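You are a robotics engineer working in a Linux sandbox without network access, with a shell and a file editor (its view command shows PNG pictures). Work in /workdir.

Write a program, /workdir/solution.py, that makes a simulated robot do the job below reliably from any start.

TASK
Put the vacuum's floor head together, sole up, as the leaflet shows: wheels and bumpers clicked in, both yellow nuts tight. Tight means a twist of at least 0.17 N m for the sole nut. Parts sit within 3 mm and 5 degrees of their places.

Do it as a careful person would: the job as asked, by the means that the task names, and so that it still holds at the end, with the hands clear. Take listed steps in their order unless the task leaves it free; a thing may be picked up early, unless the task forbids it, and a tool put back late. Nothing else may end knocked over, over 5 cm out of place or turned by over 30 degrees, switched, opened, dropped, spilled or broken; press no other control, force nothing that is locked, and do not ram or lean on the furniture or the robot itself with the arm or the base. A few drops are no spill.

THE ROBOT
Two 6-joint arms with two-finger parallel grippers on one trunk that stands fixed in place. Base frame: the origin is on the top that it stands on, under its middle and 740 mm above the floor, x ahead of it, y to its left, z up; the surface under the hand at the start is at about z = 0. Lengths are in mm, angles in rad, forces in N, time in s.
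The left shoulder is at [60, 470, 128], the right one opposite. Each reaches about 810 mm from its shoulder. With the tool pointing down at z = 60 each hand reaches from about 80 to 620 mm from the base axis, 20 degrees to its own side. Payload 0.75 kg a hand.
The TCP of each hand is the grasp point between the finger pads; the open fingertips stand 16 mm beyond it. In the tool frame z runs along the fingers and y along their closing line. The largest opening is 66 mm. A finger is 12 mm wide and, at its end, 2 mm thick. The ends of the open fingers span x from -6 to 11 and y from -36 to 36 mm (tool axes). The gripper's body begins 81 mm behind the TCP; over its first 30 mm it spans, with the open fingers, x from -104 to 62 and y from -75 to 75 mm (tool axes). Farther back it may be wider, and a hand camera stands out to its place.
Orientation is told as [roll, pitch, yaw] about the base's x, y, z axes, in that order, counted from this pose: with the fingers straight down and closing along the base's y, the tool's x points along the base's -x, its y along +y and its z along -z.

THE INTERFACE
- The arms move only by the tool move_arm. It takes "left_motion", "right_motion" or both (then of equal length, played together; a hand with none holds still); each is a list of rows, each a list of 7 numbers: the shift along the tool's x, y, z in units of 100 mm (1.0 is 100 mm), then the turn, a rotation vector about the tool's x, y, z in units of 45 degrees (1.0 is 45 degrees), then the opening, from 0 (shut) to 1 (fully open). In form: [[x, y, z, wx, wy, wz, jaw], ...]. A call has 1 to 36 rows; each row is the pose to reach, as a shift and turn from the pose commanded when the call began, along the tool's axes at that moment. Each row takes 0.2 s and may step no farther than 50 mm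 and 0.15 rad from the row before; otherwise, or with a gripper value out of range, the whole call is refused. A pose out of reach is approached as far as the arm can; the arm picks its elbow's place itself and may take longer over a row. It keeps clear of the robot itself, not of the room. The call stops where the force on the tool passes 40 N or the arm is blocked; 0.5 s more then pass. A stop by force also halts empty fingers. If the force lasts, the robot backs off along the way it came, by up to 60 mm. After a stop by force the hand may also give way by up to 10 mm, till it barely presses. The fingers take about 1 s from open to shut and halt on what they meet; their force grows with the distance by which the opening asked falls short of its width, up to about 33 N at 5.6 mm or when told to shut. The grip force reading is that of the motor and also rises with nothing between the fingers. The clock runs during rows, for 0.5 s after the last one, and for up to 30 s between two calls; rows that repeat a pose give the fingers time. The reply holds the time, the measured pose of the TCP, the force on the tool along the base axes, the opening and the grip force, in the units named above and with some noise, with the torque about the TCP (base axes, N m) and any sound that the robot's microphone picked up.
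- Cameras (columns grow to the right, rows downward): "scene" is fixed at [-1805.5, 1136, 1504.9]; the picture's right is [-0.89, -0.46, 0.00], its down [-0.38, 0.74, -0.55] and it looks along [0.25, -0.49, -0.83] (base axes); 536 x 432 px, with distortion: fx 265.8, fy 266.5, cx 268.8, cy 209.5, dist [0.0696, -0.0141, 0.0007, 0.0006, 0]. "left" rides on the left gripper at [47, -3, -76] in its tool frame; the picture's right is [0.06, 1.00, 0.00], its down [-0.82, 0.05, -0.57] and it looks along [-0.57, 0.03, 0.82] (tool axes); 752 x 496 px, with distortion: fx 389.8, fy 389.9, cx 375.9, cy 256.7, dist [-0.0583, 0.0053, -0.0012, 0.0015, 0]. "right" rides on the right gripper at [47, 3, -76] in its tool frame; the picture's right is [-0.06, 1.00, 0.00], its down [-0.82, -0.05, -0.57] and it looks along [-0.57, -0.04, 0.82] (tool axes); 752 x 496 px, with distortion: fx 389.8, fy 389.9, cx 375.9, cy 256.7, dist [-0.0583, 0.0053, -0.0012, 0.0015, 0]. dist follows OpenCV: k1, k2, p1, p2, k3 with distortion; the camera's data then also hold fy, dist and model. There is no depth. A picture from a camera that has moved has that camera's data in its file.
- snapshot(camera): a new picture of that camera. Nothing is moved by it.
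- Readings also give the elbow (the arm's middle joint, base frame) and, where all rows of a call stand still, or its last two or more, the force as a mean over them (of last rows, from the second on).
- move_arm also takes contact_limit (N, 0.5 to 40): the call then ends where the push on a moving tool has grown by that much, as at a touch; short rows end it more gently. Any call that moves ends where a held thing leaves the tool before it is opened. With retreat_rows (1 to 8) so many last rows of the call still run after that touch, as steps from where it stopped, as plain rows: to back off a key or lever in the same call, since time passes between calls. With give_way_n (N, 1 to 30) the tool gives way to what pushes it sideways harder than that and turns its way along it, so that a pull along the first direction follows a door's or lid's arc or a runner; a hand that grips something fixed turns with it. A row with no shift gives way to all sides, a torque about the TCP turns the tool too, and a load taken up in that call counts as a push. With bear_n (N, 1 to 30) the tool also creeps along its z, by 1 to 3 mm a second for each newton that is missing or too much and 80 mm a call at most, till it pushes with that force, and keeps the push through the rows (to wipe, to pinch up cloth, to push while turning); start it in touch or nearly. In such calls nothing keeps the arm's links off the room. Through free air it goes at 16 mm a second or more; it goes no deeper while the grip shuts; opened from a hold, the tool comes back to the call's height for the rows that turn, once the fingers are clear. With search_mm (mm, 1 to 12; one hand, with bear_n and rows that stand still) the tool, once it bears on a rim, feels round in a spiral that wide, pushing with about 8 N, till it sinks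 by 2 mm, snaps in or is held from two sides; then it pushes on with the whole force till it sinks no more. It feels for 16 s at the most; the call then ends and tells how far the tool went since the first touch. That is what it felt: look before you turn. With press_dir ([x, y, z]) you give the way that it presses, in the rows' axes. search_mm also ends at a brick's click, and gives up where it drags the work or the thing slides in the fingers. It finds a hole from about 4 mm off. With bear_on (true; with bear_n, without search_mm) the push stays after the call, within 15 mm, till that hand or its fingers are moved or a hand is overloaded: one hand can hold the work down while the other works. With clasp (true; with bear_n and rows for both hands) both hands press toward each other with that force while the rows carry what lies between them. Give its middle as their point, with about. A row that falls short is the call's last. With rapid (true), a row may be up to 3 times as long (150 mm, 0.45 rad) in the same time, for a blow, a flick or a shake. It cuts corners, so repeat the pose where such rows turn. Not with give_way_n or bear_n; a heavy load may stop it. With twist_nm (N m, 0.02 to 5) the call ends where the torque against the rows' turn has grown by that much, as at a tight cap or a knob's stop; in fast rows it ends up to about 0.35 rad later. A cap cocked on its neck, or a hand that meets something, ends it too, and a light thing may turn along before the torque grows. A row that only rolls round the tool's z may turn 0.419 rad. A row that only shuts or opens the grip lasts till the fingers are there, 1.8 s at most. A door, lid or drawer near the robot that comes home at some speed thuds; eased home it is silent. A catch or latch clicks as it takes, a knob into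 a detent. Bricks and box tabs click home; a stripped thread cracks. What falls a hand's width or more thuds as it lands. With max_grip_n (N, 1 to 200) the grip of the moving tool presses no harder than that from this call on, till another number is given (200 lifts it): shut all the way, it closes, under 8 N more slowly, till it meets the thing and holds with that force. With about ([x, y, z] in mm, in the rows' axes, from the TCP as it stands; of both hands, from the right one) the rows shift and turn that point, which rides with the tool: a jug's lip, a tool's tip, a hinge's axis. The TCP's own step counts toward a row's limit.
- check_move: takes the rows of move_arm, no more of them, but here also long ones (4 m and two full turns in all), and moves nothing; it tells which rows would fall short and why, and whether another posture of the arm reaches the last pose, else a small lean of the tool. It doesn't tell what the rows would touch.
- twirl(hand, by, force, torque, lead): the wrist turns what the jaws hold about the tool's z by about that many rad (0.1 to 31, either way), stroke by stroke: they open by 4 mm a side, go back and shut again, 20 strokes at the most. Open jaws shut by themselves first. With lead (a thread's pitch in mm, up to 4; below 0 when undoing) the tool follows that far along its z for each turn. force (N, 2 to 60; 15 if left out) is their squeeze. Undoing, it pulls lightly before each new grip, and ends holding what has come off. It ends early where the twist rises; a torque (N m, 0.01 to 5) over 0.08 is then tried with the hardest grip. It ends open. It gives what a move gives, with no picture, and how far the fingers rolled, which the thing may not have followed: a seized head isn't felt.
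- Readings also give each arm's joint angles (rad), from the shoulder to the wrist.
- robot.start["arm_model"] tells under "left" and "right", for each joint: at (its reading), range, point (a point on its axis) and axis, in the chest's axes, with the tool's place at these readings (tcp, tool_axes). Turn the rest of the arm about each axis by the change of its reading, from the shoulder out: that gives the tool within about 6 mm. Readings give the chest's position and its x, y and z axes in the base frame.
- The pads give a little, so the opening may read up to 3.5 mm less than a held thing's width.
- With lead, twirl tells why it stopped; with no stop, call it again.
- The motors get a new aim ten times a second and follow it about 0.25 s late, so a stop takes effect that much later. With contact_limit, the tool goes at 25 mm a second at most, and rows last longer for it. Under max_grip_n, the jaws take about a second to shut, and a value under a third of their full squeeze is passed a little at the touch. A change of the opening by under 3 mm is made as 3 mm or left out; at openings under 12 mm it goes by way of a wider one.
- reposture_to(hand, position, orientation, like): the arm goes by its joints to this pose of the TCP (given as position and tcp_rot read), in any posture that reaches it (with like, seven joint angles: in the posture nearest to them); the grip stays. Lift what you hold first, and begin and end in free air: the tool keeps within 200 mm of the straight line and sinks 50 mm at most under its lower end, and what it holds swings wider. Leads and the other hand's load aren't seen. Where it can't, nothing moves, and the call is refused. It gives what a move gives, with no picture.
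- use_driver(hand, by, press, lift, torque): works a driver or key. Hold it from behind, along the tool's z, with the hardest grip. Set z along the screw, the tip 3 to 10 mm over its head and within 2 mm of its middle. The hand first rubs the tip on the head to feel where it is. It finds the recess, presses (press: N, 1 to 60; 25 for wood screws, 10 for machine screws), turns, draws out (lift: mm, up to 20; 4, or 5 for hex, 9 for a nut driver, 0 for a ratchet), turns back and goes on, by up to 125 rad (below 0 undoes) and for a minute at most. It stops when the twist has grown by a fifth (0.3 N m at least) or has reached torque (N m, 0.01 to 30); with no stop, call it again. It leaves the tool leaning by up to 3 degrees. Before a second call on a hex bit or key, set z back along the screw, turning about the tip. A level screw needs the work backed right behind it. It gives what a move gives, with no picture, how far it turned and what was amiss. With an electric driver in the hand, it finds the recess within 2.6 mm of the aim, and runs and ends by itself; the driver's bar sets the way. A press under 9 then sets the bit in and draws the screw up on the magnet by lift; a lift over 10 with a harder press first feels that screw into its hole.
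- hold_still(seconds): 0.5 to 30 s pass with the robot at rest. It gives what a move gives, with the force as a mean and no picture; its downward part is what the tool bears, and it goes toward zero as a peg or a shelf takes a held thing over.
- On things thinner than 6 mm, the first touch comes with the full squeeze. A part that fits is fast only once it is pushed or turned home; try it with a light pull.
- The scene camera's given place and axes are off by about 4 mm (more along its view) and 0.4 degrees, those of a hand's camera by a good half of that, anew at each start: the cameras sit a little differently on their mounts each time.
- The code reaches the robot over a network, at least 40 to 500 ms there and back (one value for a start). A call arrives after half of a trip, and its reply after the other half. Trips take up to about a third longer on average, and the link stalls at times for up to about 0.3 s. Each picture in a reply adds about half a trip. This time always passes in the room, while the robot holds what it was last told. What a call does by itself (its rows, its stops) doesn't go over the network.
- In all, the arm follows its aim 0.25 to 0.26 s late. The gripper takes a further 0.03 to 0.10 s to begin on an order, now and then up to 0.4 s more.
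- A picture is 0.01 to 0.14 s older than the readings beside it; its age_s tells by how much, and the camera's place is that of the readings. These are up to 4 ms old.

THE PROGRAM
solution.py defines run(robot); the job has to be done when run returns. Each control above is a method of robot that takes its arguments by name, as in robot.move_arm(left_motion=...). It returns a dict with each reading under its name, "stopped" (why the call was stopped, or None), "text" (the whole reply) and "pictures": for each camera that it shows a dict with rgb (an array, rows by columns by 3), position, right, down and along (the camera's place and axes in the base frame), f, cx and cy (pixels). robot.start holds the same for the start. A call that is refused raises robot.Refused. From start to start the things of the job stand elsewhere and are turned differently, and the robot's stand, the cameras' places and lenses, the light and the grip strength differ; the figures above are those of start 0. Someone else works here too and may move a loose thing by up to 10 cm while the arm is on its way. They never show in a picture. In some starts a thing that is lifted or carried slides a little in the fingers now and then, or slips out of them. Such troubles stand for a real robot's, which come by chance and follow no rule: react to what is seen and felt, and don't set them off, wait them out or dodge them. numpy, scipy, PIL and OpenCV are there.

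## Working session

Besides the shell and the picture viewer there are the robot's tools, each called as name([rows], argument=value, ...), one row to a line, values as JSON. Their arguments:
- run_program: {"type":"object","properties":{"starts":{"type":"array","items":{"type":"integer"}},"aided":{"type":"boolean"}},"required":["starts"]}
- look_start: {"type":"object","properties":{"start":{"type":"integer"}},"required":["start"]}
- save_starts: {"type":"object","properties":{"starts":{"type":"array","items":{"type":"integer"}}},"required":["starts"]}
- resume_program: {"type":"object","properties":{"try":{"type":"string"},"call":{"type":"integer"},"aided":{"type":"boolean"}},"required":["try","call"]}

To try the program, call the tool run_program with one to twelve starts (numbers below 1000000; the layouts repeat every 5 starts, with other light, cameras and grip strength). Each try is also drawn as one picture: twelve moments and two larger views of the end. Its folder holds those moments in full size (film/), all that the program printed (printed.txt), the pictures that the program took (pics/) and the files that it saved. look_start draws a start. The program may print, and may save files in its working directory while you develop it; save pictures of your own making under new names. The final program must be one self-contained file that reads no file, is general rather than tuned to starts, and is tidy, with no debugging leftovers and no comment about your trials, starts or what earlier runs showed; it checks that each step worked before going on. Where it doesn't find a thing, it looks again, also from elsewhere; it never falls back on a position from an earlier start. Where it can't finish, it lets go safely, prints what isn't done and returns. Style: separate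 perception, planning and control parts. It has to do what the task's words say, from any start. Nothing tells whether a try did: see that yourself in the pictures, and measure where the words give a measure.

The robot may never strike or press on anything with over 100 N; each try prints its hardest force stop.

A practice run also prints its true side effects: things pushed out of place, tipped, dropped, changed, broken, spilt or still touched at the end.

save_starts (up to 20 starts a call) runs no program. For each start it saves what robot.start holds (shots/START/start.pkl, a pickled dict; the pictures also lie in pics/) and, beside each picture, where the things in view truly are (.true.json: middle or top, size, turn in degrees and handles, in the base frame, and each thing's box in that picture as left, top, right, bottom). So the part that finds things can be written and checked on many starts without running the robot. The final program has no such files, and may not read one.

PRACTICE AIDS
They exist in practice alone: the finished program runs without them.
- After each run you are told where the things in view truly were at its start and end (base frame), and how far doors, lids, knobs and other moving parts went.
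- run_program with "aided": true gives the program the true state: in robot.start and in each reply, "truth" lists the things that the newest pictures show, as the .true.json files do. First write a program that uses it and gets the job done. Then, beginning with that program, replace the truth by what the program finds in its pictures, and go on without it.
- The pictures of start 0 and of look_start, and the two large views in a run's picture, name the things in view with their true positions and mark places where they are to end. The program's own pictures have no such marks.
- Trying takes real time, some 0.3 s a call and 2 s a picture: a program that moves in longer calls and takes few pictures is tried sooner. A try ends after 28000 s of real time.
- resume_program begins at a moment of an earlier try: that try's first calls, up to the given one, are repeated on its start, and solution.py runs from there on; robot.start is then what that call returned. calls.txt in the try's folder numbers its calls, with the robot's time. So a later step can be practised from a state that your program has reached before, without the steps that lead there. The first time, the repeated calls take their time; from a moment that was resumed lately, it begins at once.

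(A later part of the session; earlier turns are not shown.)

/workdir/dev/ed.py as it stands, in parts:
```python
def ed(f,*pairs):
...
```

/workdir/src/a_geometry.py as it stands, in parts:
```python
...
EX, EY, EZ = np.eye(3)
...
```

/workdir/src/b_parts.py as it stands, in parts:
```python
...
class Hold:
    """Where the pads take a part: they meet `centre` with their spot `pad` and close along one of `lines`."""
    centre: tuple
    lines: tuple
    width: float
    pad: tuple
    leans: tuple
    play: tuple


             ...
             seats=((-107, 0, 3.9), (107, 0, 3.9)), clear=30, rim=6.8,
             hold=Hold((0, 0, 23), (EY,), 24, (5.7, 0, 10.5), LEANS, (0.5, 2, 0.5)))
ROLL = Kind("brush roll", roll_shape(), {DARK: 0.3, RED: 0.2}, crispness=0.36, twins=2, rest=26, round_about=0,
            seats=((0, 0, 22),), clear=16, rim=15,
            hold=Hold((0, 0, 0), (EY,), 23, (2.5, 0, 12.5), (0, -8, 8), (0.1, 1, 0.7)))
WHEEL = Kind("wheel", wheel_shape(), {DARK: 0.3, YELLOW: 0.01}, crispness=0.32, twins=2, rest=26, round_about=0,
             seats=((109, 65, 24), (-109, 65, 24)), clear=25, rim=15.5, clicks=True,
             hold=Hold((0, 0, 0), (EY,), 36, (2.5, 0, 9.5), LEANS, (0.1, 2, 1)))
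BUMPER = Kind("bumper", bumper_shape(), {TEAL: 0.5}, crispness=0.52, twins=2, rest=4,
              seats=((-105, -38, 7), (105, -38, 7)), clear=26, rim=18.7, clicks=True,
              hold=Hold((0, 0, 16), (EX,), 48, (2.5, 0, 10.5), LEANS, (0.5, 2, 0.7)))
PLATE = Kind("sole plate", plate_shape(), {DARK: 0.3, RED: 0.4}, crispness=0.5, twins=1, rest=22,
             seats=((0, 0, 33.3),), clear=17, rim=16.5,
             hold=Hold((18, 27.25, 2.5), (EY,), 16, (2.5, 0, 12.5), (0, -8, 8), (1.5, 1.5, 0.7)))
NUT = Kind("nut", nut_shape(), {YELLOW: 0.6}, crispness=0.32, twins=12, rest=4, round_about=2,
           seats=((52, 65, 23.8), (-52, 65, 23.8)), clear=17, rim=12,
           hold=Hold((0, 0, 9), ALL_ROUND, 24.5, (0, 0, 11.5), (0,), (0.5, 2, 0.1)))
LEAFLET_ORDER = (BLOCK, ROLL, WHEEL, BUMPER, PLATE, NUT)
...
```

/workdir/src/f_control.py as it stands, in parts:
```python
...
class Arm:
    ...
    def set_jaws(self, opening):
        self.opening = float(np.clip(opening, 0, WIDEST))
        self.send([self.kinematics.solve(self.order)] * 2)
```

```bash
cd /workdir && cat src/e_planning.py src/f_control.py
```

```text
# ======================================================================================
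# Planning: views, holds and routes
# ======================================================================================

SKY = 60.0
HAND_BULK = np.array([(x, y, z) for x in np.linspace(-104, 62, 7) for y in np.linspace(-75, 75, 7) for z in (-78, -115)])
FINGER_SKIN = np.array([(x, y, FINGERTIP - back) for back in (0, 4, 8, 14, 22, 32)
                        for x in (-4 - 0.35 * back, 3, 10 + 0.2 * back) for y in (0.1 * back, 2 + 0.5 * back)])


def tool_over(point, yaw, pitch=0.0):
    """The tool pointing down; at yaw 0 its camera is on the robot's side, and pitch swings the view downward."""
    return pose(point, turn(EZ * yaw * DEG) @ turn(EY * pitch * DEG) @ FINGERS_DOWN)


def raised(place, height):
    return pose((0, 0, height)) @ place


def mirrored(side, x, y, z, yaw, pitch=0.0):
    """A pose that is told for the left hand, for either hand."""
    sign = 1 if side == "left" else -1
    return tool_over((x, sign * y, z), sign * yaw, pitch)


def rest_pose(side):
    return mirrored(side, 230, 320, 170, -45)


def meets_room(points):
    """Whether any point is in the table, the trunk, an arm's foot or the far side of the table, where other things lie."""
    x, y, z = points.T
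    trunk = np.hypot(x, y) < np.where(z < 105, 56, 34)
    feet = (np.hypot(x - 60, np.abs(y) - 470) < 55) & (z < 150)
    return bool((trunk | feet | (z < 1) | (x > 350 + 0.4 * z)).any())


def finger_points(tool, gap):
    return apply(tool, np.vstack([(FINGER_SKIN + (0, gap / 2, 0)) * (1, side, 1) for side in SIDES]))


def holds_on(kind):
    """The tool's possible poses on a part, in the part's axes."""
    hold = kind.hold
    for line, sign, lean in product(hold.lines, SIDES, hold.leans):
        axes = np.c_[np.cross(EZ, sign * line), sign * line, -EZ] @ turn(EY * lean * DEG)
        if axes[:2, 0] @ hold.centre[:2] > -1:
            yield pose(hold.centre - axes @ hold.pad, axes)


def twins_of(kind, place):
    return [place @ flat_pose(0, 0, 0, 2 * np.pi * k / kind.twins) for k in range(kind.twins)]


def spin_of(thing):
    """How far a wheel or the roll is turned about its axle, which matters neither to holds nor to seats."""
    up = thing.place[2, :3]
    return pose(axes=turn(EX * np.arctan2(up[1], up[2]) * (thing.kind.round_about == 0)))


@dataclass
class Transfer:
    """One way to move a part: the hand, the tool's pose on the part, and the part's goal in the shell's axes."""
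    effort: float
    side: str
    hold: np.ndarray
    goal: np.ndarray


class Planner:
    def __init__(self, world):
        self.world = world

    def effort(self, hand, tool, gap, handled=None):
        """How awkward a pose of the tool is: leaning, stretched, cramped or crowded."""
        joints = hand.joints_for(tool)
        margin = hand.kinematics.margin(joints)
        if margin < 1 * DEG or meets_room(apply(tool, HAND_BULK)):
            return np.inf
        wrist = apply(tool, -EZ * hand.kinematics.lengths[2]) - hand.kinematics.shoulder
        fingers = finger_points(tool, gap)
        crowd = sum(thing.kind.shape.contains(apply(inverse(thing.place), fingers)).sum() for thing in self.world.things
                    if thing is not handled and np.linalg.norm(thing.place[:3, 3] - tool[:3, 3]) < thing.kind.shape.radius + 60)
        return ((angle_between(tool[:3, 2], -EZ) / (24 * DEG)) ** 2 + (max(0, np.linalg.norm(wrist) - 530) / 30) ** 2
                + (max(0, 200 - np.hypot(*wrist[:2])) / 70) ** 2 + 0.3 * (joints[5] / np.pi) ** 2
                + max(0, 1 - margin / (8 * DEG)) + 0.5 * crowd)

    def transfers(self, thing, goals, sides=("left", "right")):
        """The ways to bring a part to one of the goals with one hand, the easiest first."""
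        gap, shell = thing.kind.hold.width + 8, self.world.shell.place
        spin, options = spin_of(thing), []
        for side, hold in product(sides, [inverse(spin) @ hold for hold in holds_on(thing.kind)]):
            hand = self.world.hands[side]
            taking = self.effort(hand, thing.place @ hold, gap, thing)
            if np.isfinite(taking):
                options += [Transfer(taking + self.effort(hand, shell @ goal @ hold, gap, thing), side, hold, goal)
                            for goal in np.array(goals) @ spin]
        return sorted((option for option in options if np.isfinite(option.effort)), key=lambda option: option.effort)

    def handovers(self, thing, taker):
        """The ways to stand a part on the free table behind the shell, where the other hand can reach it."""
        giver = "left" if taker == "right" else "right"
        spots = [flat_pose(x, y, 0) for x, y in [(0, 150), (-50, 125), (50, 125), (-85, 125), (85, 125)]]
        free = [spot for spot in spots if all(
            np.linalg.norm((self.world.shell.place @ spot - other.place)[:2, 3]) > 45
            for other in self.world.things if other is not thing)]
        options = self.transfers(thing, [twin for spot in free for twin in twins_of(thing.kind, spot)], [giver])
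        for option in options:
            upright = mirrored(taker, 0, 0, 0, -90)
            upright[:3, 3] = (self.world.shell.place @ option.goal @ option.hold)[:3, 3]
            option.effort += self.effort(self.world.hands[taker], upright, 0, thing)
        return sorted(options, key=lambda option: option.effort)


def line_of_joints(hand, start, goal, stride):
    """Joint readings along the straight line between two poses, begun and ended gently, the roll kept in its range."""
    first, last = hand.joints_for(start), hand.joints_for(goal)
    shares = np.linspace(0, 1, 25)
    path = []
    for share in shares:
        along = unit((1 - share) * start[:3, 2] + share * goal[:3, 2])
        across = unit(np.cross(start[:3, 1], along))
        joints = hand.joints_for(pose((1 - share) * start[:3, 3] + share * goal[:3, 3],
                                      np.c_[across, np.cross(along, across), along]))
        path.append(np.r_[joints[:5], (1 - share) * first[5] + share * last[5]])
    tools = [hand.kinematics.forward(joints) for joints in path]
    steps = np.array([offset(a, b) for a, b in zip(tools, tools[1:])])
    rows = np.r_[0, np.maximum(np.linalg.norm(steps[:, :3], axis=1) / stride,
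                               np.linalg.norm(steps[:, 3:], axis=1) / 0.115).cumsum()] + 1e-6 * shares
    count = int(rows[-1] + 2.5)
    paces = np.minimum(np.minimum(np.arange(count), np.arange(count)[::-1]) + 1, 2.5).cumsum()
    return np.array([np.interp(paces / paces[-1] * rows[-1], rows, column) for column in np.transpose(path)]).T


def routes(hand, goal, load):
    """Ways to a pose that pass over everything on the table; load holds points of what is carried, in tool axes."""
    start = hand.tool.place
    lowest = np.vstack([load, finger_points(np.eye(4), hand.gap)])

    def aloft(tool):
        return raised(tool, max(0, SKY - apply(tool, lowest)[:, 2].min()))

    first, last = aloft(start), aloft(goal)
    height = max(first[2, 3], last[2, 3])
    ways = [[first, last]]
    for x, y in [(210, 190), (200, 260), (230, 90), (170, 200)]:
        spot = mirrored(hand.side, x, y, height, 0)[:3, 3]
        ways.append([first, pose(spot, start[:3, :3]), pose(spot, goal[:3, :3]), last])
    for way in ways:
        stops = [start, *way, goal]
        legs = [line_of_joints(hand, a, b, 18 if np.linalg.norm((a - b)[:2, 3]) < 1 else 36)
                for a, b in zip(stops, stops[1:]) if not np.allclose(a, b) or b is last]
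        path = np.vstack(legs)
        tools = [hand.kinematics.forward(joints + hand.joints.errors) for joints in path]
        between = [tool for tool in tools if min(np.abs((tool - end)[:2] * (60, 60, 60, 1)).max() for end in (start, goal)) > 12]
        if way is ways[-1] or not any(meets_room(apply(tool, np.vstack([load, HAND_BULK]))) for tool in between):
            yield path


# ======================================================================================
# Control: moving a soft arm with friction to where the world says that it has to be
# ======================================================================================

class Mishap(Exception):
    """A step didn't come out as it should."""


class Arm:
    """Joint friction leaves each joint short of its order, so orders lead the wanted angles by a learnt lag."""

    STIFFNESS = np.array([43, 265, 227, 78, 37, 10.4]) * 1000

    def __init__(self, robot, world, side):
        self.robot, self.world, self.side = robot, world, side
        self.hand = world.hands[side]
        self.kinematics = self.hand.kinematics
        self.order = self.kinematics.forward(self.joints)
        self.opening, self.load, self.adrift = self.hand.gap, None, False
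        self.trims = np.zeros((2, 6))

    @property
    def joints(self):
        return self.hand.joints.read

    @property
    def tool(self):
        return self.hand.tool.place

    def lead(self, joints, ways=0):
        """By how much an order has to lead for each joint to get there going up (1), down (-1), or to stay (0)."""
        upper, fore, _ = self.kinematics.lengths
        forearm = fore * np.sin(joints[1] + joints[2])
        reach = upper * np.sin(joints[1]) + forearm
        lean = np.sin(joints[1] + joints[2] + joints[4])
        sag = np.array([0, 0.0029 * reach, 0.0012 * forearm, 0, 0.6 * lean, 0]) * DEG
        friction = np.array([0.12, 0.12 + 0.0022 * reach, 0.35, 0.14, 0.12, 0.13]) * DEG
        return ways * friction - sag + (1 + ways) / 2 * self.trims[0] + (1 - ways) / 2 * self.trims[1]

    def rows(self, orders):
        rows, before = [], np.zeros(3)
        for joints in orders:
            step = offset(self.order, self.kinematics.forward(joints))
            before = min(step[3:], step[3:] - 2 * np.pi * unit(step[3:]), key=lambda v: np.linalg.norm(v - before))
            rows.append([*map(float, step[:3] / 100), *map(float, before / (45 * DEG)), float(self.opening / WIDEST)])
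        return rows

    def allows(self, path):
        some = path[np.unique(np.linspace(0, len(path) - 1, 30).round().astype(int))]
        try:
            return "fall short" not in self.robot.check_move(**{self.side + "_motion": self.rows(some)})["text"]
        except self.robot.Refused:
            return False

    def send(self, orders):
        """Plays joint orders as they are; gives what the robot said."""
        said = ""
        for first in range(0, len(orders), 36):
            batch = orders[first:first + 36]
            reply = self.robot.move_arm(**{self.side + "_motion": self.rows(batch)})
            self.world.follow(reply)
            self.order, said = self.kinematics.forward(batch[-1]), said + reply["text"]
            if reply["stopped"] or "out of reach" in reply["text"]:
                self.order, self.adrift = self.kinematics.forward(self.joints + self.lead(self.joints)), True
                raise Mishap(f"the {self.side} arm was stopped: {reply['stopped'] or 'out of reach'}")
        return said

    def anchor(self):
        """Rows count from the pose last ordered; after a stop this makes that pose known again. Needs free air."""
        tool = self.kinematics.forward(self.joints + self.lead(self.joints))
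        angles = Rotation.from_matrix(tool[:3, :3] @ FINGERS_DOWN).as_euler("xyz")
        self.world.follow(self.robot.reposture_to(hand=self.side, position=tool[:3, 3].tolist(), orientation=angles.tolist(),
                                                  like=self.hand.posture))
        self.order, self.adrift = tool, False

    def follow(self, path, dwell=2, least=0.02 * DEG, learn=True):
        """Moves along joint readings, and ends with an order that pulls no further."""
        orders, reached, ways = [], self.joints, np.zeros(6)
        for joints in path:
            moving = np.abs(joints - reached) > least
            ways, reached = np.where(moving, np.sign(joints - reached), ways), np.where(moving, joints, reached)
            orders.append(joints + self.lead(joints, ways))
        self.send(orders + orders[-1:] * dwell + [path[-1] + self.lead(path[-1])])
        if learn:
            short = np.clip(path[-1] - self.joints, -0.3 * DEG, 0.3 * DEG)
            self.trims = np.clip(self.trims + 0.25 * short * [ways > 0, ways < 0], -0.7 * DEG, 0.7 * DEG)

    def route_to(self, goal):
        load = np.zeros((0, 3)) if self.load is None else apply(self.load.local, self.load.kind.shape.points[::4])
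        return next((path for path in routes(self.hand, goal, load) if self.allows(path)), None)

    def travel(self, goal):
        path = self.route_to(goal)
        if path is None:
            raise Mishap(f"the {self.side} arm has no way to {goal[:3, 3].round()}")
        self.follow(path, learn=False)

    def glide(self, goal, stride=8):
        self.follow(line_of_joints(self.hand, self.tool, goal, stride), learn=False)

    def settle(self, joints, within, point=(0, 0, FINGERTIP)):
        """Nudges the joints that are off until a point of the tool is so near its goal; height counts less."""
        rates = self.kinematics.rates(joints, point) * np.array([1, 1, 0.4, 25, 25, 60])[:, None]
        for _ in range(10):
            if np.linalg.norm(rates @ (joints - self.joints)) < within:
                break
            self.follow([joints], dwell=2, least=0.4 * within / np.linalg.norm(rates, axis=0))

    def bend(self, joints, force, point):
        """By how much orders have to lead for a point of the tool to push down with this force."""
        return -force * self.kinematics.rates(joints, point)[2] / self.STIFFNESS

    def push(self, goal, force, point=(0, 0, FINGERTIP)):
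        """Presses down toward a pose with a growing force, then eases off; gives what the robot said."""
        joints = self.hand.joints_for(goal)
        rest, bend = joints + self.lead(joints), self.bend(joints, force, point)
        return self.send([rest + share * bend for share in (0.3, 0.6, 0.8, 1, 1, 1)]) + self.send([rest + share * bend for share in (0.5, 0.1)])

    def set_jaws(self, opening):
        self.opening = float(np.clip(opening, 0, WIDEST))
        self.send([self.kinematics.solve(self.order)] * 2)
```

```bash
cd /workdir && cat src/g_job.py dev/wrap.py build.py dev/lib.py dev/ed.py lg.sh ov.py
```

```text
# ======================================================================================
# The job
# ======================================================================================

class Assembly:
    SHELL_VIEWS = [(150, 20, 180, 0, 15), (190, 70, 110, -100, 0), (215, 60, 110, -170, 10)]
    TRAY_VIEWS = [(150, 270, 190, -90, 25), (170, 290, 150, 0, 20), (130, 290, 150, -180, 20)]

    def __init__(self, robot):
        self.robot, self.world = robot, World(robot)
        self.planner = Planner(self.world)
        self.arms = {side: Arm(robot, self.world, side) for side in self.world.hands}

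    def other(self, arm):
        return self.arms["left" if arm.side == "right" else "right"]

    def use(self, side):
        """Gives an arm the middle of the table to itself."""
        idle = self.other(self.arms[side])
        if abs(idle.tool[1, 3]) < 280:
            idle.travel(rest_pose(idle.side))
        return self.arms[side]

    def missing(self, kind):
        return max(1, len(kind.seats)) - len(self.world.all_of(kind))

    def look_round(self, arm, spot, kinds):
        arm.opening = WIDEST
        arm.travel(mirrored(arm.side, *spot))
        view = self.world.view(arm.hand)
        view.track(arm.hand.fingers, drift=None)
        for thing in self.world.things:
            view.track(thing)
        for kind in kinds:
            if self.missing(kind):
                view.discover(kind, self.missing(kind))

    def survey(self):
        for side in ("right", "left"):
            arm = self.use(side)
            arm.anchor()
            for spot in self.SHELL_VIEWS:
                self.look_round(arm, spot, [SHELL])
            for spot in self.TRAY_VIEWS:
                self.look_round(arm, spot, (BUMPER, NUT, PLATE, BLOCK, WHEEL, ROLL))

    def choose(self, thing, options):
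        for option in options[:12]:
            arm = self.use(option.side)
            stops = [arm.tool, raised(thing.place @ option.hold, 40), thing.place @ option.hold, mirrored(arm.side, 210, 200, 90, -60),
                     raised(self.world.shell.place @ option.goal @ option.hold, 50), self.world.shell.place @ option.goal @ option.hold]
            if all(arm.route_to(stop) is not None for stop in (stops[2], stops[5])):
                return option
        return None

    def pick(self, arm, thing, hold):
        kind = thing.kind
        arm.opening = WIDEST
        arm.travel(raised(thing.place @ hold, 35))
        if not self.world.view(arm.hand).track(thing):
            raise Mishap(f"the {kind.name} is no longer where it was")
        arm.opening = min(WIDEST, kind.hold.width + 14)
        arm.glide(raised(thing.place @ hold, 22))
        arm.glide(thing.place @ hold)
        self.world.view(arm.hand).track(thing)
        arm.settle(arm.hand.joints_for(thing.place @ hold), 0.7)
        arm.set_jaws(0)
        if not -4.5 < arm.hand.gap - kind.hold.width < 3:
            raise Mishap(f"the grip on the {kind.name} closed to {arm.hand.gap} mm")
        self.world.grasp(arm.hand, thing)
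        arm.load = thing
        arm.glide(raised(arm.tool, 30))

    def release(self, arm, parent):
        thing, arm.load = arm.load, None
        self.world.belief.attach(thing, parent)
        self.world.disturb(thing, 1, 1.5)
        arm.set_jaws(arm.hand.gap + 10)
        arm.glide(raised(arm.tool, 30))
        arm.set_jaws(WIDEST)
        self.world.disturb(self.world.shell, (0.5, 0.5, 0), (0, 0, 0.3))
        view = self.world.view(arm.hand)
        view.track(self.world.shell)
        return view.track(thing, ((3, 3, 3), 4))

    def watch(self, arm):
        view = self.world.view(arm.hand)
        if not view.track(self.world.shell):
            raise Mishap("the shell is no longer where it was")
        if not view.track(arm.load, (3, 4)):
            raise Mishap(f"the {arm.load.kind.name} doesn't show in the hand")

    def insert(self, arm, thing, goal):
        kind, shell = thing.kind, self.world.shell

        def tool_at(height, inward=0.0):
            return shell.place @ pose((-inward * np.sign(goal[0, 3]), 0, height)) @ goal @ inverse(thing.local)

        def height():
            return offset(shell.place @ goal, thing.place)[2]

        aside = 2.0 if kind is BLOCK else 0.0
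        arm.travel(tool_at(kind.clear + 10, aside))
        self.watch(arm)
        if aside:
            arm.glide(tool_at(kind.clear + 4, aside))
        for attempt in range(5):
            arm.glide(tool_at(kind.rim + 4, aside))
            self.watch(arm)
            foot = thing.local[:3, 3]
            entry = arm.hand.joints_for(tool_at(kind.rim))
            dip = np.eye(6)[1] / -arm.kinematics.rates(entry, foot)[2, 1]
            arm.settle(entry - 2.5 * dip, 0.4, foot)
            arm.follow([arm.joints + share * (entry + 3 * dip - arm.joints) * np.eye(6)[1] for share in (0.4, 0.7, 1)], learn=False)
            print("entry", attempt, round(height() - kind.rim, 1))
            if height() < kind.rim - 1.5:
                break
        if kind is NUT:
            return
        arm.glide(tool_at(0), stride=4)
        print("down", offset(shell.place @ goal, thing.place)[:3].round(1))
        for force in (12, 20, 28) if kind.clicks else (4,):
            said = arm.push(tool_at(0), force, thing.local[:3, 3])
            print("pushed", force, offset(shell.place @ goal, thing.place)[:3].round(1))
            if "click" in said:
                break

    def set_down(self, arm, thing, goal):
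        place = self.world.shell.place @ goal
        arm.travel(raised(place @ inverse(thing.local), 15))
        self.watch(arm)
        arm.glide(raised(place @ inverse(thing.local), -0.5), stride=4)
        self.release(arm, None)

    def fit(self, kind, seat):
        goals = twins_of(kind, pose(seat))
        where = apply(self.world.shell.place, seat)
        thing = min((thing for thing in self.world.all_of(kind) if thing.seat is None),
                    key=lambda thing: np.linalg.norm(thing.place[:3, 3] - where))
        options = self.planner.transfers(thing, goals)
        if kind in (BLOCK, NUT) and (not options or options[0].effort > 2.5):
            option = self.choose(thing, self.planner.handovers(thing, "left" if seat[0] < 0 else "right"))
            arm = self.use(option.side)
            self.pick(arm, thing, option.hold)
            self.set_down(arm, thing, option.goal)
            options = self.planner.transfers(thing, goals)
        option = self.choose(thing, options)
        arm = self.use(option.side)
        self.pick(arm, thing, option.hold)
        self.insert(arm, thing, option.goal)
        self.release(arm, self.world.shell)
        thing.seat = seat
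        print("RESULT", kind.name, (offset(option.goal, thing.local) / np.repeat((1, DEG), 3)).round(1))

    def build(self):
        if self.world.shell is None:
            self.survey()
        for kind in LEAFLET_ORDER:
            for seat in kind.seats:
                if all(thing.seat != seat for thing in self.world.things):
                    self.fit(kind, seat)


def run(robot):
    Assembly(robot).build()

# ---------------------------------------------------------------- dev wrapper
import pickle,time,io,os,traceback,builtins
np.set_printoptions(precision=2,suppress=True,linewidth=200)
_L=open('log.txt','w'); _S=dict(n=0,t=0,views=[],moves=[],cur=None,t0=time.time())
def log(*a): builtins.print(f"[{_S['n']}]",*a,file=_L,flush=True)
def print(*a): log('PRINT',*a)
def pp(T): return f"({T[0,3]:.1f},{T[1,3]:.1f},{T[2,3]:.1f}|"+",".join(f"{a:.1f}" for a in Rotation.from_matrix(T[:3,:3]).as_euler('xyz',True))+")"
class _Robot:
    def __init__(s,r): s._r=r; s.start=r.start; s.Refused=r.Refused
    def __getattr__(s,name):
        def call(**k):
            try: r=getattr(s._r,name)(**k)
            except s.Refused as e: _S['n']+=1; log('REFUSED',name,e); raise
            _S['n']+=1; t=r.get('text',''); _S['t']=r.get('time',_S['t'])
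            if name=='check_move':
                if 'fall short' in t: log('check',t[:230].replace('\n',' '))
            elif name=='snapshot': _S['truth']=r.get('truth')
            else:
                side=k.get('hand') or [x for x in k if x.endswith('_motion')][0][:-7]
                extra=' | '.join(l for l in t.split('\n') if l and not l.startswith(('left_','right_','chest','time','left joints','right joints')))
                log(' ',name[:4],side[0],len(k.get(side+'_motion',())),f"t={_S['t']:.0f}",np.array(r[side+'_position']),'F',np.array(r[side+'_wrist_force']).round(0),'Tz',r[side+'_ft_torque'][2],'gap',r[side+'_finger_gap'],r[side+'_gripper_force'],extra[:400])
            return r
        return call
def _flush():
    c=_S['cur']
    if c is None: return
    im=(255*(c['data']['rgb'][::-1,::-1,::-1]/255.)**.7).astype(np.uint8).copy()
    for px,ok in c.pop('px'):
        for q in (751,495)-px: cv2.circle(im,(int(q[0]*16),int(q[1]*16)),5,(0,255,0) if ok else (0,0,255),-1,cv2.LINE_AA,4)
    cv2.putText(im,str(c['n']),(4,22),0,.8,(0,255,255),2); cv2.imwrite(f"o{c['n']:04d}.jpg",im,[1,90])
    c['data']={**c['data'],'rgb':cv2.imencode('.png',c['data']['rgb'])[1]}
    pickle.dump(c,open(f"v{c['n']:04d}.pkl",'wb')); _S['cur']=None
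class _P(pickle.Pickler):
    def persistent_id(s,o):
        if isinstance(o,_Robot): return 'robot'
        if isinstance(o,Kind): return [k for k,v in globals().items() if v is o][0]
        if isinstance(o,type) and o.__name__ in ('World','Filter','Frame','Joints','Thing','Hand','Arm','Planner','Assembly','Kinematics','Transfer','Scout','Fitter') : return o.__name__
def _dumps(o): f=io.BytesIO(); _P(f).dump(o); return f.getvalue()
def _wrap(cls,name):
    def deco(f):
        old=getattr(cls,name); setattr(cls,name,lambda s,*a,**k:f(old,s,*a,**k))
    return deco
@_wrap(View,'__init__')
def _(old,s,world,hand,data):
    _flush(); old(s,world,hand,data); _S['cur']=dict(n=_S['n'],side=hand.side,data=data,px=[],world=_dumps(world),truth=_S.get('truth')); _S['m']=[]
@_wrap(View,'fit')
def _(old,s,*a,**k):
    r=old(s,*a,**k); _S['m'].append(round(float(r.merit),2)); return r
def _draw(s,t,ok): _S['cur']['px'].append((Outline(s.picture,t.kind.shape,inverse(s.camera.place)@t.place,s.screens(t)).pixels,ok))
@_wrap(View,'track')
def _(old,s,t,*a,**k):
    _S['m']=[]; b=inverse(s.camera.place)@t.place; r=old(s,t,*a,**k)
    if t.kind is not FINGERS and max(_S['m'],default=0)>0:
        log('   track',t.kind.name,r,_S['m'],pp(t.local),'d',offset(b,inverse(s.camera.place)@t.place)/np.repeat((1,DEG),3)); _draw(s,t,r)
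    return r
@_wrap(View,'discover')
def _(old,s,kind,*a,**k):
    _S['m']=[]; t0=time.time(); r=old(s,kind,*a,**k); log('   discover',kind.name,_S['m'],[pp(t.place) for t in r],f'{time.time()-t0:.1f}s')
    for t in r: _draw(s,t,True)
    return r
@_wrap(Arm,'follow')
def _(old,s,path,*a,**k):
    b=s.joints; g=s.trims.copy(); old(s,path,*a,**k)
    _S['moves'].append(dict(n=_S['n'],side=s.side,before=b,path=np.array(path),orders=_S['orders'],after=s.joints,load=s.load and s.load.kind.name,gains=g))
    if len(path)==1: log('     nudge',(path[-1]-b)/DEG,'->',(path[-1]-s.joints)/DEG)
@_wrap(Arm,'send')
def _(old,s,orders,*a,**k): _S['orders']=np.array(orders); return old(s,orders,*a,**k)
@_wrap(Assembly,'choose')
def _(old,s,thing,options,*a,**k):
    r=old(s,thing,options,*a,**k); log('choose',thing.kind.name,np.array([o.effort for o in options[:6]]),r and (r.side,round(r.effort,2),pp(r.hold),pp(r.goal))); return r
@_wrap(Assembly,'fit')
def _(old,s,kind,seat,*a,**k):
    open(f"ck{_S['n']:04d}.pkl",'wb').write(_dumps(s)); log('=== FIT',kind.name,seat,f"real {time.time()-_S['t0']:.0f}s",*[h.joints.errors/DEG for h in s.world.hands.values()])
    if (kind.name,seat[0]>0)==STOP: raise SystemExit
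    return old(s,kind,seat,*a,**k)
def run(robot):
    robot=_Robot(robot)
    try:
        if RESUME:
            import base64
            class U(pickle.Unpickler):
                def persistent_load(s,k): return robot if k=='robot' else globals()[k]
            job=U(io.BytesIO(base64.b64decode(RESUME[1]))).load(); _S['n']=RESUME[0]
        else: job=Assembly(robot)
        MAIN(job)
    except SystemExit: pass
    except BaseException: log(traceback.format_exc()); builtins.print(traceback.format_exc()[-700:])
    _flush(); pickle.dump(_S['moves'],open('moves.pkl','wb')); open(f"ck{_S['n']:04d}.pkl",'wb').write(_dumps(job)); log('END',f"real {time.time()-_S['t0']:.0f}s cpu {time.process_time():.0f}s")
def MAIN(job): job.build()
import sys,glob,base64,argparse
p=argparse.ArgumentParser(); p.add_argument('--final',action='store_true'); p.add_argument('--resume'); p.add_argument('--stop'); p.add_argument('--main'); a=p.parse_args()
s=''.join(open(f).read() for f in sorted(glob.glob('/workdir/src/*.py')))
if not a.final:
    s+=open('/workdir/dev/wrap.py').read()
    s+=f"STOP={(a.stop[:-1],a.stop[-1]=='+') if a.stop else None!r}\n"
    s+=f"RESUME={(int(a.resume[-8:-4]),base64.b64encode(open(a.resume,'rb').read())) if a.resume else None!r}\n"
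    if a.main: s+=open(a.main).read()
compile(s,'solution.py','exec'); open('/workdir/solution.py','w').write(s)
import sys,glob,time,pickle
sys.path.insert(0,'/workdir/dev')
from show import load,grid,bright
for _f in sorted(glob.glob('/workdir/src/*.py')): exec(compile(open(_f).read(),_f,'exec'))
np.set_printoptions(precision=2,suppress=True,linewidth=190)
def overlay(view,things,scale=1):
    im=bright(view.picture.rgb[::-1,::-1,::-1].astype(np.uint8)); im=cv2.resize(im,None,fx=scale,fy=scale,interpolation=cv2.INTER_AREA)
    for t in things:
        o=Outline(view.picture,t.kind.shape,inverse(view.camera.place)@t.place,view.screens(t))
        for q in ((751,495)-o.pixels+.5)*scale-.5: cv2.circle(im,(int(q[0]*16),int(q[1]*16)),6,(0,255,0),-1,cv2.LINE_AA,4)
    return im
def pp(T): return f"({T[0,3]:.1f},{T[1,3]:.1f},{T[2,3]:.1f}|"+",".join(f"{a:.1f}" for a in Rotation.from_matrix(T[:3,:3]).as_euler('xyz',True))+")"
import io
def rundir(run,st='*'): return sorted(glob.glob(f'/workdir/runs/{int(run):03d}_start{st}'))[0]
def loads(b,robot=None):
    class U(pickle.Unpickler):
        def persistent_load(s,k): return robot if k=='robot' else globals()[k]
    return U(io.BytesIO(b)).load()
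def ck(run,n,st='*'): return loads(open(rundir(run,st)+f'/ck{n:04d}.pkl','rb').read())
def vw(run,n,st='*'):
    c=pickle.load(open(rundir(run,st)+f'/v{n:04d}.pkl','rb')); c['data']['rgb']=cv2.imdecode(c['data']['rgb'],1); W=loads(c['world']); v=View(W,W.hands[c['side']],c['data']); v.c=c; return v
def ed(f,*pairs):
    import glob
    p=f if '/' in f else glob.glob(f'/workdir/src/{f}_*.py')[0]; s=open(p).read()
    for a,b in zip(pairs[::2],pairs[1::2]):
        if isinstance(a,tuple):
            i=s.index(a[0]); j=s.index(a[1],i+1) if a[1] else len(s); s=s[:i]+b+s[j:]
        else:
            assert a in s,('missing',a); s=s.replace(a,b)
    open(p,'w').write(s)
#!/bin/bash
# lg.sh run from to [grep pattern] ; run may be 012 or 012_start3
f=$(ls -d /workdir/runs/$1* | head -1)/log.txt
awk -v a=$2 -v b=$3 -F'[][]' '{n=$2+0; if($0!~/^\[/ || (n>=a && n<=b)) print}' $f | grep -E "${4:-.}" | sed -E 's/ +/ /g; s/\[ /[/g; s/\. / /g; s/\.\]/]/g; s/-0\.0([,|)])/0\1/g; s/bearing //; s/brush //; s/True //' | cut -c1-${5:-230}
import sys,glob,cv2,numpy as np
sys.path.insert(0,'/workdir/dev'); from show import grid
d=sorted(glob.glob(f'/workdir/runs/{sys.argv[1]}*'))[0]; cols=int(sys.argv[2]); sc=float(sys.argv[3].rstrip('c')); ims=[]
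for n in sys.argv[4:]:
    im=cv2.imread(f'{d}/o{int(n):04d}.jpg')
    if sys.argv[3].endswith('c'): im=im[176:,176:576].copy(); cv2.putText(im,n,(4,18),0,.6,(0,255,255),1)
    ims.append(cv2.resize(im,None,fx=sc,fy=sc,interpolation=cv2.INTER_AREA if sc<1 else cv2.INTER_CUBIC))
cv2.imwrite('/workdir/v/a.png',grid(ims,cols))
```

```bash
cd /workdir && ls runs runs/012_start0 | head -80 && ./lg.sh 012 120 200 . 260
```

```text
runs:
002_start1
003_start0
004_start0
005_start0
006_start0
007_start0
007_start6
008_start0
009_start0
010_start0
011_start0
012_start0

runs/012_start0:
calls.txt
ck0038.pkl
ck0073.pkl
ck0125.pkl
ck0136.pkl
film
film.png
log.txt
moves.pkl
o0000.jpg
o0004.jpg
o0007.jpg
o0010.jpg
o0013.jpg
o0016.jpg
o0019.jpg
o0023.jpg
o0026.jpg
o0029.jpg
o0032.jpg
o0035.jpg
o0038.jpg
o0043.jpg
o0046.jpg
o0052.jpg
o0055.jpg
o0073.jpg
o0078.jpg
o0081.jpg
o0087.jpg
o0092.jpg
o0099.jpg
o0102.jpg
o0110.jpg
o0113.jpg
o0125.jpg
o0132.jpg
o0135.jpg
pics
printed.txt
solution.py
v0000.pkl
v0004.pkl
v0007.pkl
v0010.pkl
v0013.pkl
v0016.pkl
v0019.pkl
v0023.pkl
v0026.pkl
v0029.pkl
v0032.pkl
v0035.pkl
v0038.pkl
v0043.pkl
v0046.pkl
v0052.pkl
v0055.pkl
v0073.pkl
v0078.pkl
v0081.pkl
v0087.pkl
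v0092.pkl
v0099.pkl
v0102.pkl
[120] move r 6 t=286 [124.3 -106.3 42.1] F [0 3 3] Tz 0.0 gap 22.8 33.4 
[121] move r 2 t=287 [124.6 -106.3 42 ] F [1 0 1] Tz -0.01 gap 22.8 32.7 
[121] PRINT pushed 4 [0.1 0.1 0.7]
[122] move r 2 t=288 [124.2 -106 42.2] F [-2 -5 -2] Tz 0.01 gap 32.9 0.0 
[123] move r 9 t=291 [123.9 -106.6 70.7] F [0 4 -2] Tz 0.0 gap 32.9 0.1 
[124] move r 2 t=292 [124.1 -106.7 70.9] F [0 -2 -5] Tz 0.01 gap 65.8 0.1 
[125] track shell [1.09, 1.1] (124.8,-6.8,0.0|0,0,-88.5) d [0.66 0.4 0.41 0.01 0.03 0.05]
[125] track block [1.43, 1.43] (106.6,0.4,4.1|0.4,-0.1,-0.3) d [-0.3 0.32 -0.33 0.35 -0.18 -0.5 ]
[125] PRINT RESULT block [-0.4 0.4 0.2 0.4 -0.1 -0.3]
[125] === FIT roll (0, 0, 22) real 309s [-0.96 0.72 -0.71 2.24 0.43 -4.27] [0.69 0.77 -0.37 -2.43 0.47 0.83]
[127] move r 16 t=298 [226.3 -315.7 172.3] F [2 2 0] Tz 0.0 gap 65.8 0.0 
[129] choose roll [0.04 0.11 0.26 0.28 0.3 0.37] ('left', np.float64(0.04), '(2.5,0.1,12.5|-179.6,0.0,180.0)', '(0.0,0.0,22.0|0.4,0.0,0.0)')
[131] move l 14 t=302 [138.4 235.6 72.2] F [0 -0 -2] Tz -0.01 gap 65.8 0.1 
[132] track roll [1.38, 1.39] (139.8,234.1,25.0|0.1,0.3,2.5) d [0.29 0.04 0.66 -0.33 0.05 0.1 ]
[133] move l 7 t=306 [140.3 236.1 60.5] F [0 -0 0] Tz 0.01 gap 36.8 0.1 
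[134] move l 8 t=308 [140.1 235.8 38.5] F [1 -2 -1] Tz 0.02 gap 36.8 0.0 
[135] track roll [1.32, 1.32] (139.8,234.2,25.1|0.2,0.3,2.5) d [0.09 0.31 0.09 -0.08 0.06 0.01]
[136] move l 2 t=311 [140.2 235.8 38.6] F [2 -2 0] Tz 0.07 gap 29.7 33.3 
[136] Traceback (most recent call last):
 File "solution.py", line 1477, in run
 MAIN(job)
 ~~~~^^^^^
 File "solution.py", line 1481, in MAIN
 def MAIN(job): job.build()
 ~~~~~~~~~^^
 File "solution.py", line 1387, in build
 self.fit(kind, seat)
 ~~~~~~~~^^^^^^^^^^^^
 File "solution.py", line 1433, in <lambda>
 old=getattr(cls,name); setattr(cls,name,lambda s,*a,**k:f(old,s,*a,**k))
 ~^^^^^^^^^^^^^^
 File "solution.py", line 1467, in _
 return old(s,kind,seat,*a,**k)
 File "solution.py", line 1375, in fit
 self.pick(arm, thing, option.hold)
 ~~~~~~~~~^^^^^^^^^^^^^^^^^^^^^^^^^
 File "solution.py", line 1295, in pick
 raise Mishap(f"the grip on the {kind.name} closed to {arm.hand.gap} mm")
<run_path>.Mishap: the grip on the roll closed to 29.7 mm
[136] END real 327s cpu 86s
```

View /workdir/start0/pics/000_right.png

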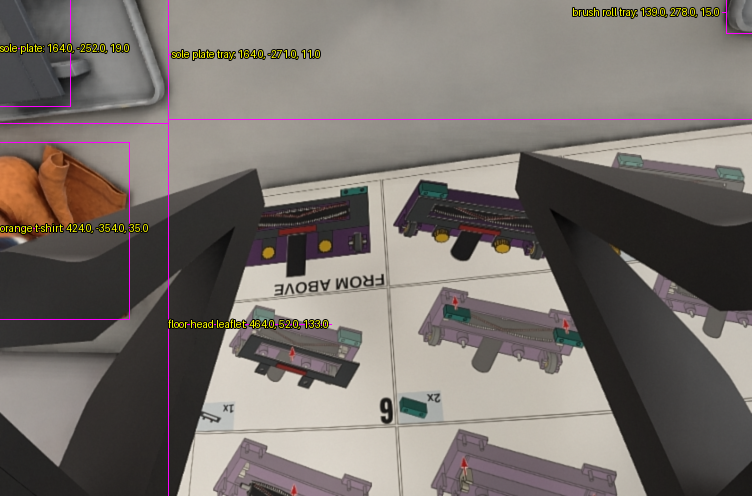

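```bash
cd /workdir && python3 ov.py 012 2 0.9 125 132 135 10 && cat shots/0/pics/*right*.true.json | head -60; ls shots
```

```text
{"time_s": 0.0, "things": [{"name": "floor head shell", "centre": [162.0, -5.0, 18.0], "size": [260.0, 159.0, 36.0], "yaw": -88.0, "tilt": 0, "foot_top_z": [0.0, 36.0]}, {"name": "brush roll", "centre": [141.0, 234.0, 26.0], "size": [224.0, 31.0, 31.0], "yaw": 3.0, "tilt": 9, "foot_top_z": [8.0, 44.0]}, {"name": "sole plate", "centre": [164.0, -252.0, 19.0], "size": [260.0, 107.0, 22.0], "yaw": 0.0, "tilt": 0, "foot_top_z": [8.0, 30.0], "box": [-17, -6, 70, 106]}, {"name": "rubber bumper", "centre": [247.0, 318.0, 16.0], "size": [48.0, 14.0, 24.0], "yaw": -87.0, "tilt": 0, "foot_top_z": [4.0, 28.0]}, {"name": "floor head leaflet", "centre": [464.0, 52.0, 133.0], "size": [420.0, 193.0, 265.0], "yaw": -85.0, "tilt": 0, "foot_top_z": [0.0, 265.0], "box": [168, 119, 774, 524]}, {"name": "yellow tea towel", "centre": [454.0, 401.0, 28.0], "corners": [[392.0, 325.0, 1.0], [453.0, 292.0, 40.0], [473.0, 569.0, 1.0], [457.0, 562.0, 1.0]], "top_z": 80.0, "own_corners": [[438.0, 371.0, 1.0], [396.0, 317.0, 8.0], [480.0, 339.0, 1.0], [473.0, 569.0, 1.0]], "lies_open": 0.21}, {"name": "sole plate tray", "centre": [164.0, -271.0, 11.0], "size": [190.0, 290.0, 22.0], "yaw": -90.0, "tilt": 0, "foot_top_z": [0.0, 22.0], "box": [-18, -12, 168, 123]}, {"name": "brush roll tray", "centre": [139.0, 278.0, 15.0], "size": [170.0, 290.0, 29.0], "yaw": -87.0, "tilt": 0, "foot_top_z": [0.0, 29.0], "box": [726, -5, 770, 33]}, {"name": "orange t-shirt", "centre": [424.0, -354.0, 35.0], "corners": [[330.0, -407.0, 4.0], [494.0, -434.0, 14.0], [528.0, -317.0, 2.0], [382.0, -245.0, 4.0]], "top_z": 119.0, "own_corners": [[322.0, -374.0, 2.0], [415.0, -390.0, 2.0], [498.0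, -423.0, 3.0], [388.0, -259.0, 1.0]], "lies_open": 0.23, "neck": [527.0, -322.0, 9.0], "box": [-19, 142, 129, 319]}]}0
1
2
3
4
5
6
7
8
9
```

View /workdir/v/a.png

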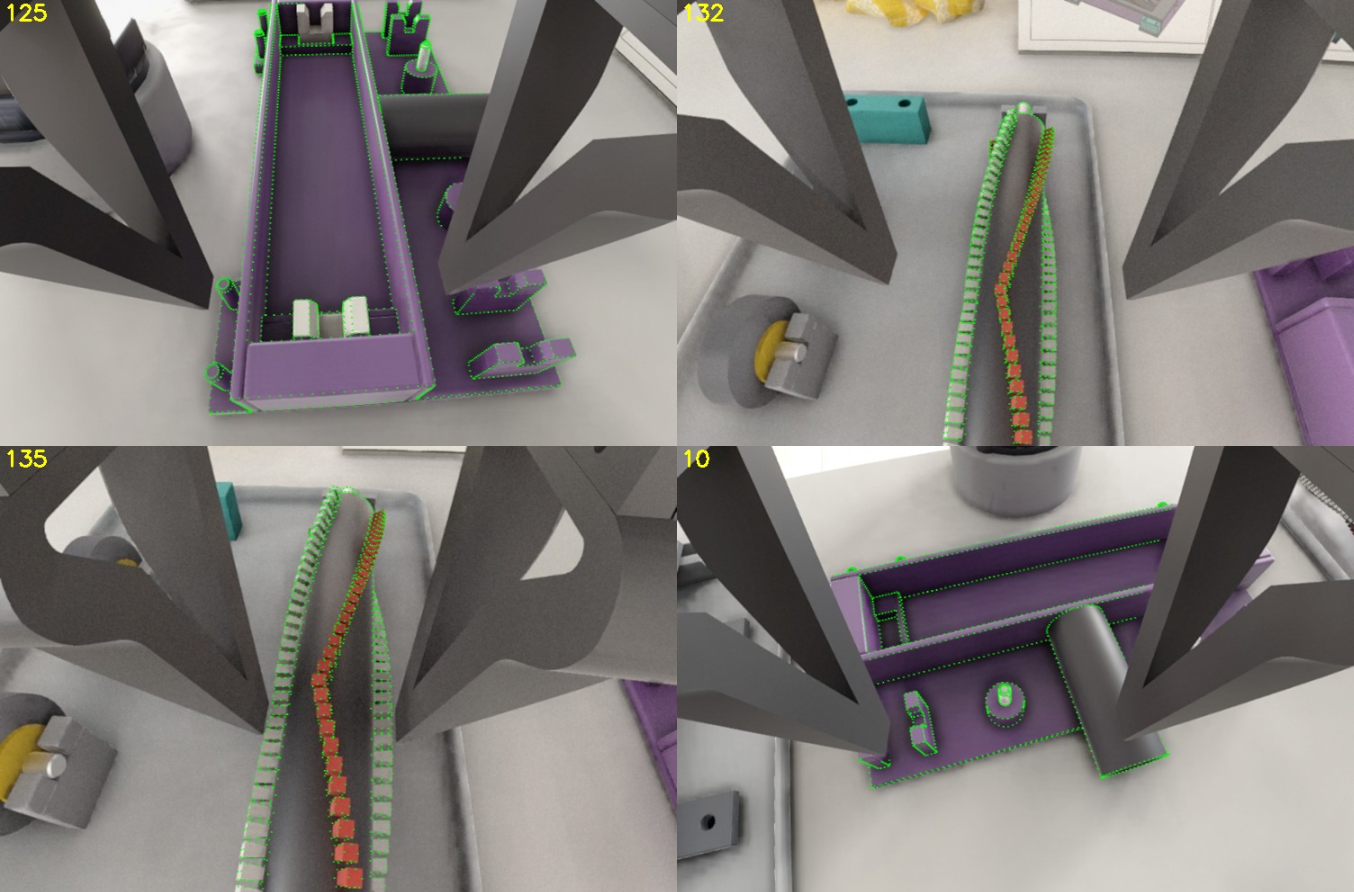

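```bash
cd /workdir && cat > /tmp/e.py <<'E'
exec(open('/workdir/dev/ed.py').read())
ed('b','''close along one of `lines`."""''','''close along one of `lines`.

    The tool may lean by any of `leans` about that line, and opens by `play` beyond the width to let go."""''',
'    play: tuple\n','    play: float\n',
"LEANS, (0.5, 2, 0.5)))","LEANS, 8))",
"Hold((0, 0, 0), (EY,), 23, (2.5, 0, 12.5), (0, -8, 8), (0.1, 1, 0.7))","Hold((0, 0, 0), (EY,), 31, (2.5, 0, 12.5), (0, -8, 8), 3)",
"LEANS, (0.1, 2, 1)))","LEANS, 8))","LEANS, (0.5, 2, 0.7)))","LEANS, 8))","(1.5, 1.5, 0.7)))","5))","(0.5, 2, 0.1)))","8))")
ed('e',"thing.kind.hold.width + 8,","thing.kind.hold.width + thing.kind.hold.play - 2,")
ed('g',"arm.set_jaws(arm.hand.gap + 10)","arm.set_jaws(thing.kind.hold.width + thing.kind.hold.play)")
E
python3 /tmp/e.py && python3 build.py --resume runs/012_start0/ck0125.pkl --stop "nut+" && sed -n 120,130p runs/012_start0/calls.txt | cut -c1-150
```

```text
120 285.5 s move_arm
121 286.7 s move_arm
122 288.0 s move_arm
123 290.6 s move_arm
124 292.2 s move_arm
125 292.5 s snapshot
126 293.9 s check_move
127 297.9 s move_arm
128 298.2 s check_move
129 298.5 s check_move
130 298.8 s check_move
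```

resume_program(try="012_start0", call=125, aided=true)

```text
start 0: the program ran to its end; ended at 626 s after 189 calls; force stops 1, the hardest at 42 N; side effects: head shell is still touched; head bumper is still touched; picture: runs/013_start0/film.png
truly, at the start (base frame, mm): floor head shell middle [162.0, -5.0, 18.0], turned -88.0 degrees; brush roll middle [141.0, 234.0, 26.0], turned 3.0 degrees; sole plate middle [164.0, -252.0, 19.0], turned 0.0 degrees; rubber bumper middle [247.0, 318.0, 16.0], turned -87.0 degrees; floor head leaflet middle [464.0, 52.0, 133.0], turned -85.0 degrees; yellow tea towel middle [454.0, 401.0, 28.0], its own corners [[438.0, 371.0, 1.0], [396.0, 317.0, 8.0], [480.0, 339.0, 1.0], [473.0, 569.0, 1.0]], 21% lying open; sole plate tray middle [164.0, -271.0, 11.0], turned -90.0 degrees; brush roll tray middle [139.0, 278.0, 15.0], turned -87.0 degrees; orange t-shirt middle [424.0, -354.0, 35.0], its own corners (two of the hem, then the upper outer ends) [[322.0, -374.0, 2.0], [415.0, -390.0, 2.0], [498.0, -423.0, 3.0], [388.0, -259.0, 1.0]], the middle of its top edge [527.0, -322.0, 9.0], 23% lying open
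truly, at the end (base frame, mm): floor head shell middle [161.0, -6.0, 18.0], turned -87.0 degrees; bearing block middle [131.0, -114.0, 19.0], turned 93.0 degrees; bearing block middle [121.0, 99.0, 19.0], turned -87.0 degrees; brush roll middle [126.0, -7.0, 22.0], turned -88.0 degrees; sole plate middle [164.0, -252.0, 19.0], turned 0.0 degrees; rear wheel middle [186.0, 104.0, 25.0], turned -88.0 degrees; rear wheel middle [196.0, -114.0, 25.0], turned 92.0 degrees; rubber bumper middle [92.0, -114.0, 27.0], turned -88.0 degrees; rubber bumper middle [83.0, 96.0, 21.0], turned -88.0 degrees; sole plate tray middle [164.0, -271.0, 11.0], turned -90.0 degrees; brush roll tray middle [138.0, 279.0, 15.0], turned -87.0 degrees; yellow tea towel middle [454.0, 401.0, 28.0], its own corners [[438.0, 371.0, 1.0], [396.0, 317.0, 8.0], [480.0, 339.0, 1.0], [473.0, 569.0, 1.0]], 21% lying open; floor head leaflet middle [464.0, 52.0, 133.0], turned -85.0 degrees; orange t-shirt middle [424.0, -354.0, 35.0], its own corners (two of the hem, then the upper outer ends) [[322.0, -374.0, 2.0], [415.0, -390.0, 2.0], [498.0, -423.0, 3.0], [388.0, -259.0, 1.0]], the middle of its top edge [527.0, -322.0, 9.0], 23% lying open; hook tray middle [363.0, -67.0, -314.0], turned -90.0 degrees
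ttr(cls,name); setattr(cls,name,lambda s,*a,**k:f(old,s,*a,**k))
                                                            ~^^^^^^^^^^^^^^
  File "solution.py", line 1461, in _
    def _(old,s,orders,*a,**k): _S['orders']=np.array(orders); return old(s,orders,*a,**k)
                                                                      ~~~^^^^^^^^^^^^^^^^^
  File "solution.py", line 1170, in send
    raise Mishap(f"the {self.side} arm was stopped: {reply['stopped'] or 'out of reach'}")
<run_path>.Mishap: the right arm was stopped: stopped in row 5 (right hand): the force on the tool passed its limit at 42 N (the readings are from after the stop); the commanded pose is now the measured one
```

```bash
cd /workdir && ./lg.sh 013 125 400 'PRINT|FIT|choose|click|ound|check|Mishap' 200
```

```text
[125] === FIT roll (0, 0, 22) real 197s [-0.96 0.72 -0.71 2.24 0.43 -4.27] [0.69 0.77 -0.37 -2.43 0.47 0.83]
[129] choose roll [0.04 0.11 0.26 0.28 0.3 0.37] ('left', np.float64(0.04), '(2.5,0.1,12.5|-179.6,0.0,180.0)', '(0.0,0.0,22.0|0.4,0.0,0.0)')
[147] PRINT entry 0 -4.0
[148] PRINT down [0.3 -0 -1 ]
[150] PRINT pushed 4 [-0.4 0.1 -1.4]
[154] PRINT RESULT roll [-0.3 0.3 -1.3 -0.6 0.1 -0.1]
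[154] === FIT wheel (109, 65, 24) real 247s [-0.92 0.68 -0.68 2.28 0.46 -4.21] [0.68 0.82 -0.46 -2.43 0.48 0.85]
[156] choose wheel [1.52 1.71 1.96 2.27 2.28 2.89] ('left', np.float64(1.52), '(-5.0,0.0,8.4|180.0,-16.0,0.0)', '(109.0,65.0,24.0|0.0,0.0,0.0)')
[181] PRINT entry 0 -3.4
[182] PRINT down [0.8 0.1 -1.3]
[184] PRINT pushed 12 [-0.9 0 -0.5]
[186] PRINT pushed 20 [-2.2 -0.2 -0.3]
[188] PRINT pushed 28 [-2.8 -0.3 -0.7]
[192] PRINT RESULT wheel [-0.4 -0.2 -0.8 0.2 0.1 -0.2]
[192] === FIT wheel (-109, 65, 24) real 308s [-0.92 0.7 -0.7 2.29 0.52 -4.21] [0.69 0.85 -0.49 -2.42 0.48 0.85]
[194] choose wheel [0.25 0.26 0.46 0.49 0.5 0.74] ('left', np.float64(0.25), '(-3.8,0,9.1|-179.9,-8.0,0)', '(-109.0,65.0,24.0|-0.1,0.0,180.0)')
[213] PRINT entry 0 -2.2
[214] PRINT down [-0 -0.2 0.5]
[216] PRINT pushed 12 [-0 0.1 0.4]
[218] PRINT pushed 20 [0.4 -0.1 0.1]
[220] PRINT pushed 28 [1.4 0.3 1.5]
[224] PRINT RESULT wheel [0.5 -0.1 1.3 -0.1 -0.5 -0.3]
[224] === FIT bumper (-105, -38, 7) real 367s [-0.92 0.72 -0.72 2.29 0.55 -4.22] [0.69 0.85 -0.5 -2.42 0.49 0.85]
[226] choose bumper [1.28 1.43 1.93 2.05 2.08 2.25] ('left', np.float64(1.28), '(0.0,-3.9,26.0|180.0,-8.0,90.0)', '(-105.0,-38.0,7.0|0.0,0.0,180.0)')
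[250] PRINT entry 0 -1.3
[258] PRINT entry 1 -1.0
[263] PRINT entry 2 -1.3
[269] PRINT entry 3 -1.5
[270] PRINT down [-2.8 -0.1 6 ]
[272] PRINT pushed 12 [-3 0.2 5.7]
[274] PRINT pushed 20 [-2.8 0.1 6.1]
[276] PRINT pushed 28 [-2.6 -0.2 6.2]
[280] PRINT RESULT bumper [0.2 -0.3 0.9 0 0.6 -0.8]
[280] === FIT bumper (105, -38, 7) real 476s [-0.93 0.72 -0.73 2.3 0.57 -4.23] [0.69 0.85 -0.5 -2.42 0.49 0.85]
[284] choose bumper [1.53 1.97 2.89 3.09 3.91 4.07] ('right', np.float64(1.53), '(0.0,3.9,26.0|180.0,-8.0,-90.0)', '(105.0,-38.0,7.0|0.0,0.0,0.0)')
[308] PRINT entry 0 -3.5
[309] PRINT down [-1.1 -0.3 7 ]
[311] PRINT pushed 12 [-1 -0.3 6.6]
[313] PRINT pushed 20 [-1.2 -0.5 6.7]
 raise Mishap(f"the {self.side} arm was stopped: {reply['stopped'] or 'out of reach'}")
<run_path>.Mishap: the right arm was stopped: stopped in row 5 (right hand): the force on the tool passed its limit at 42 N (the readings are from after the stop); the commanded pose is now the measur
```

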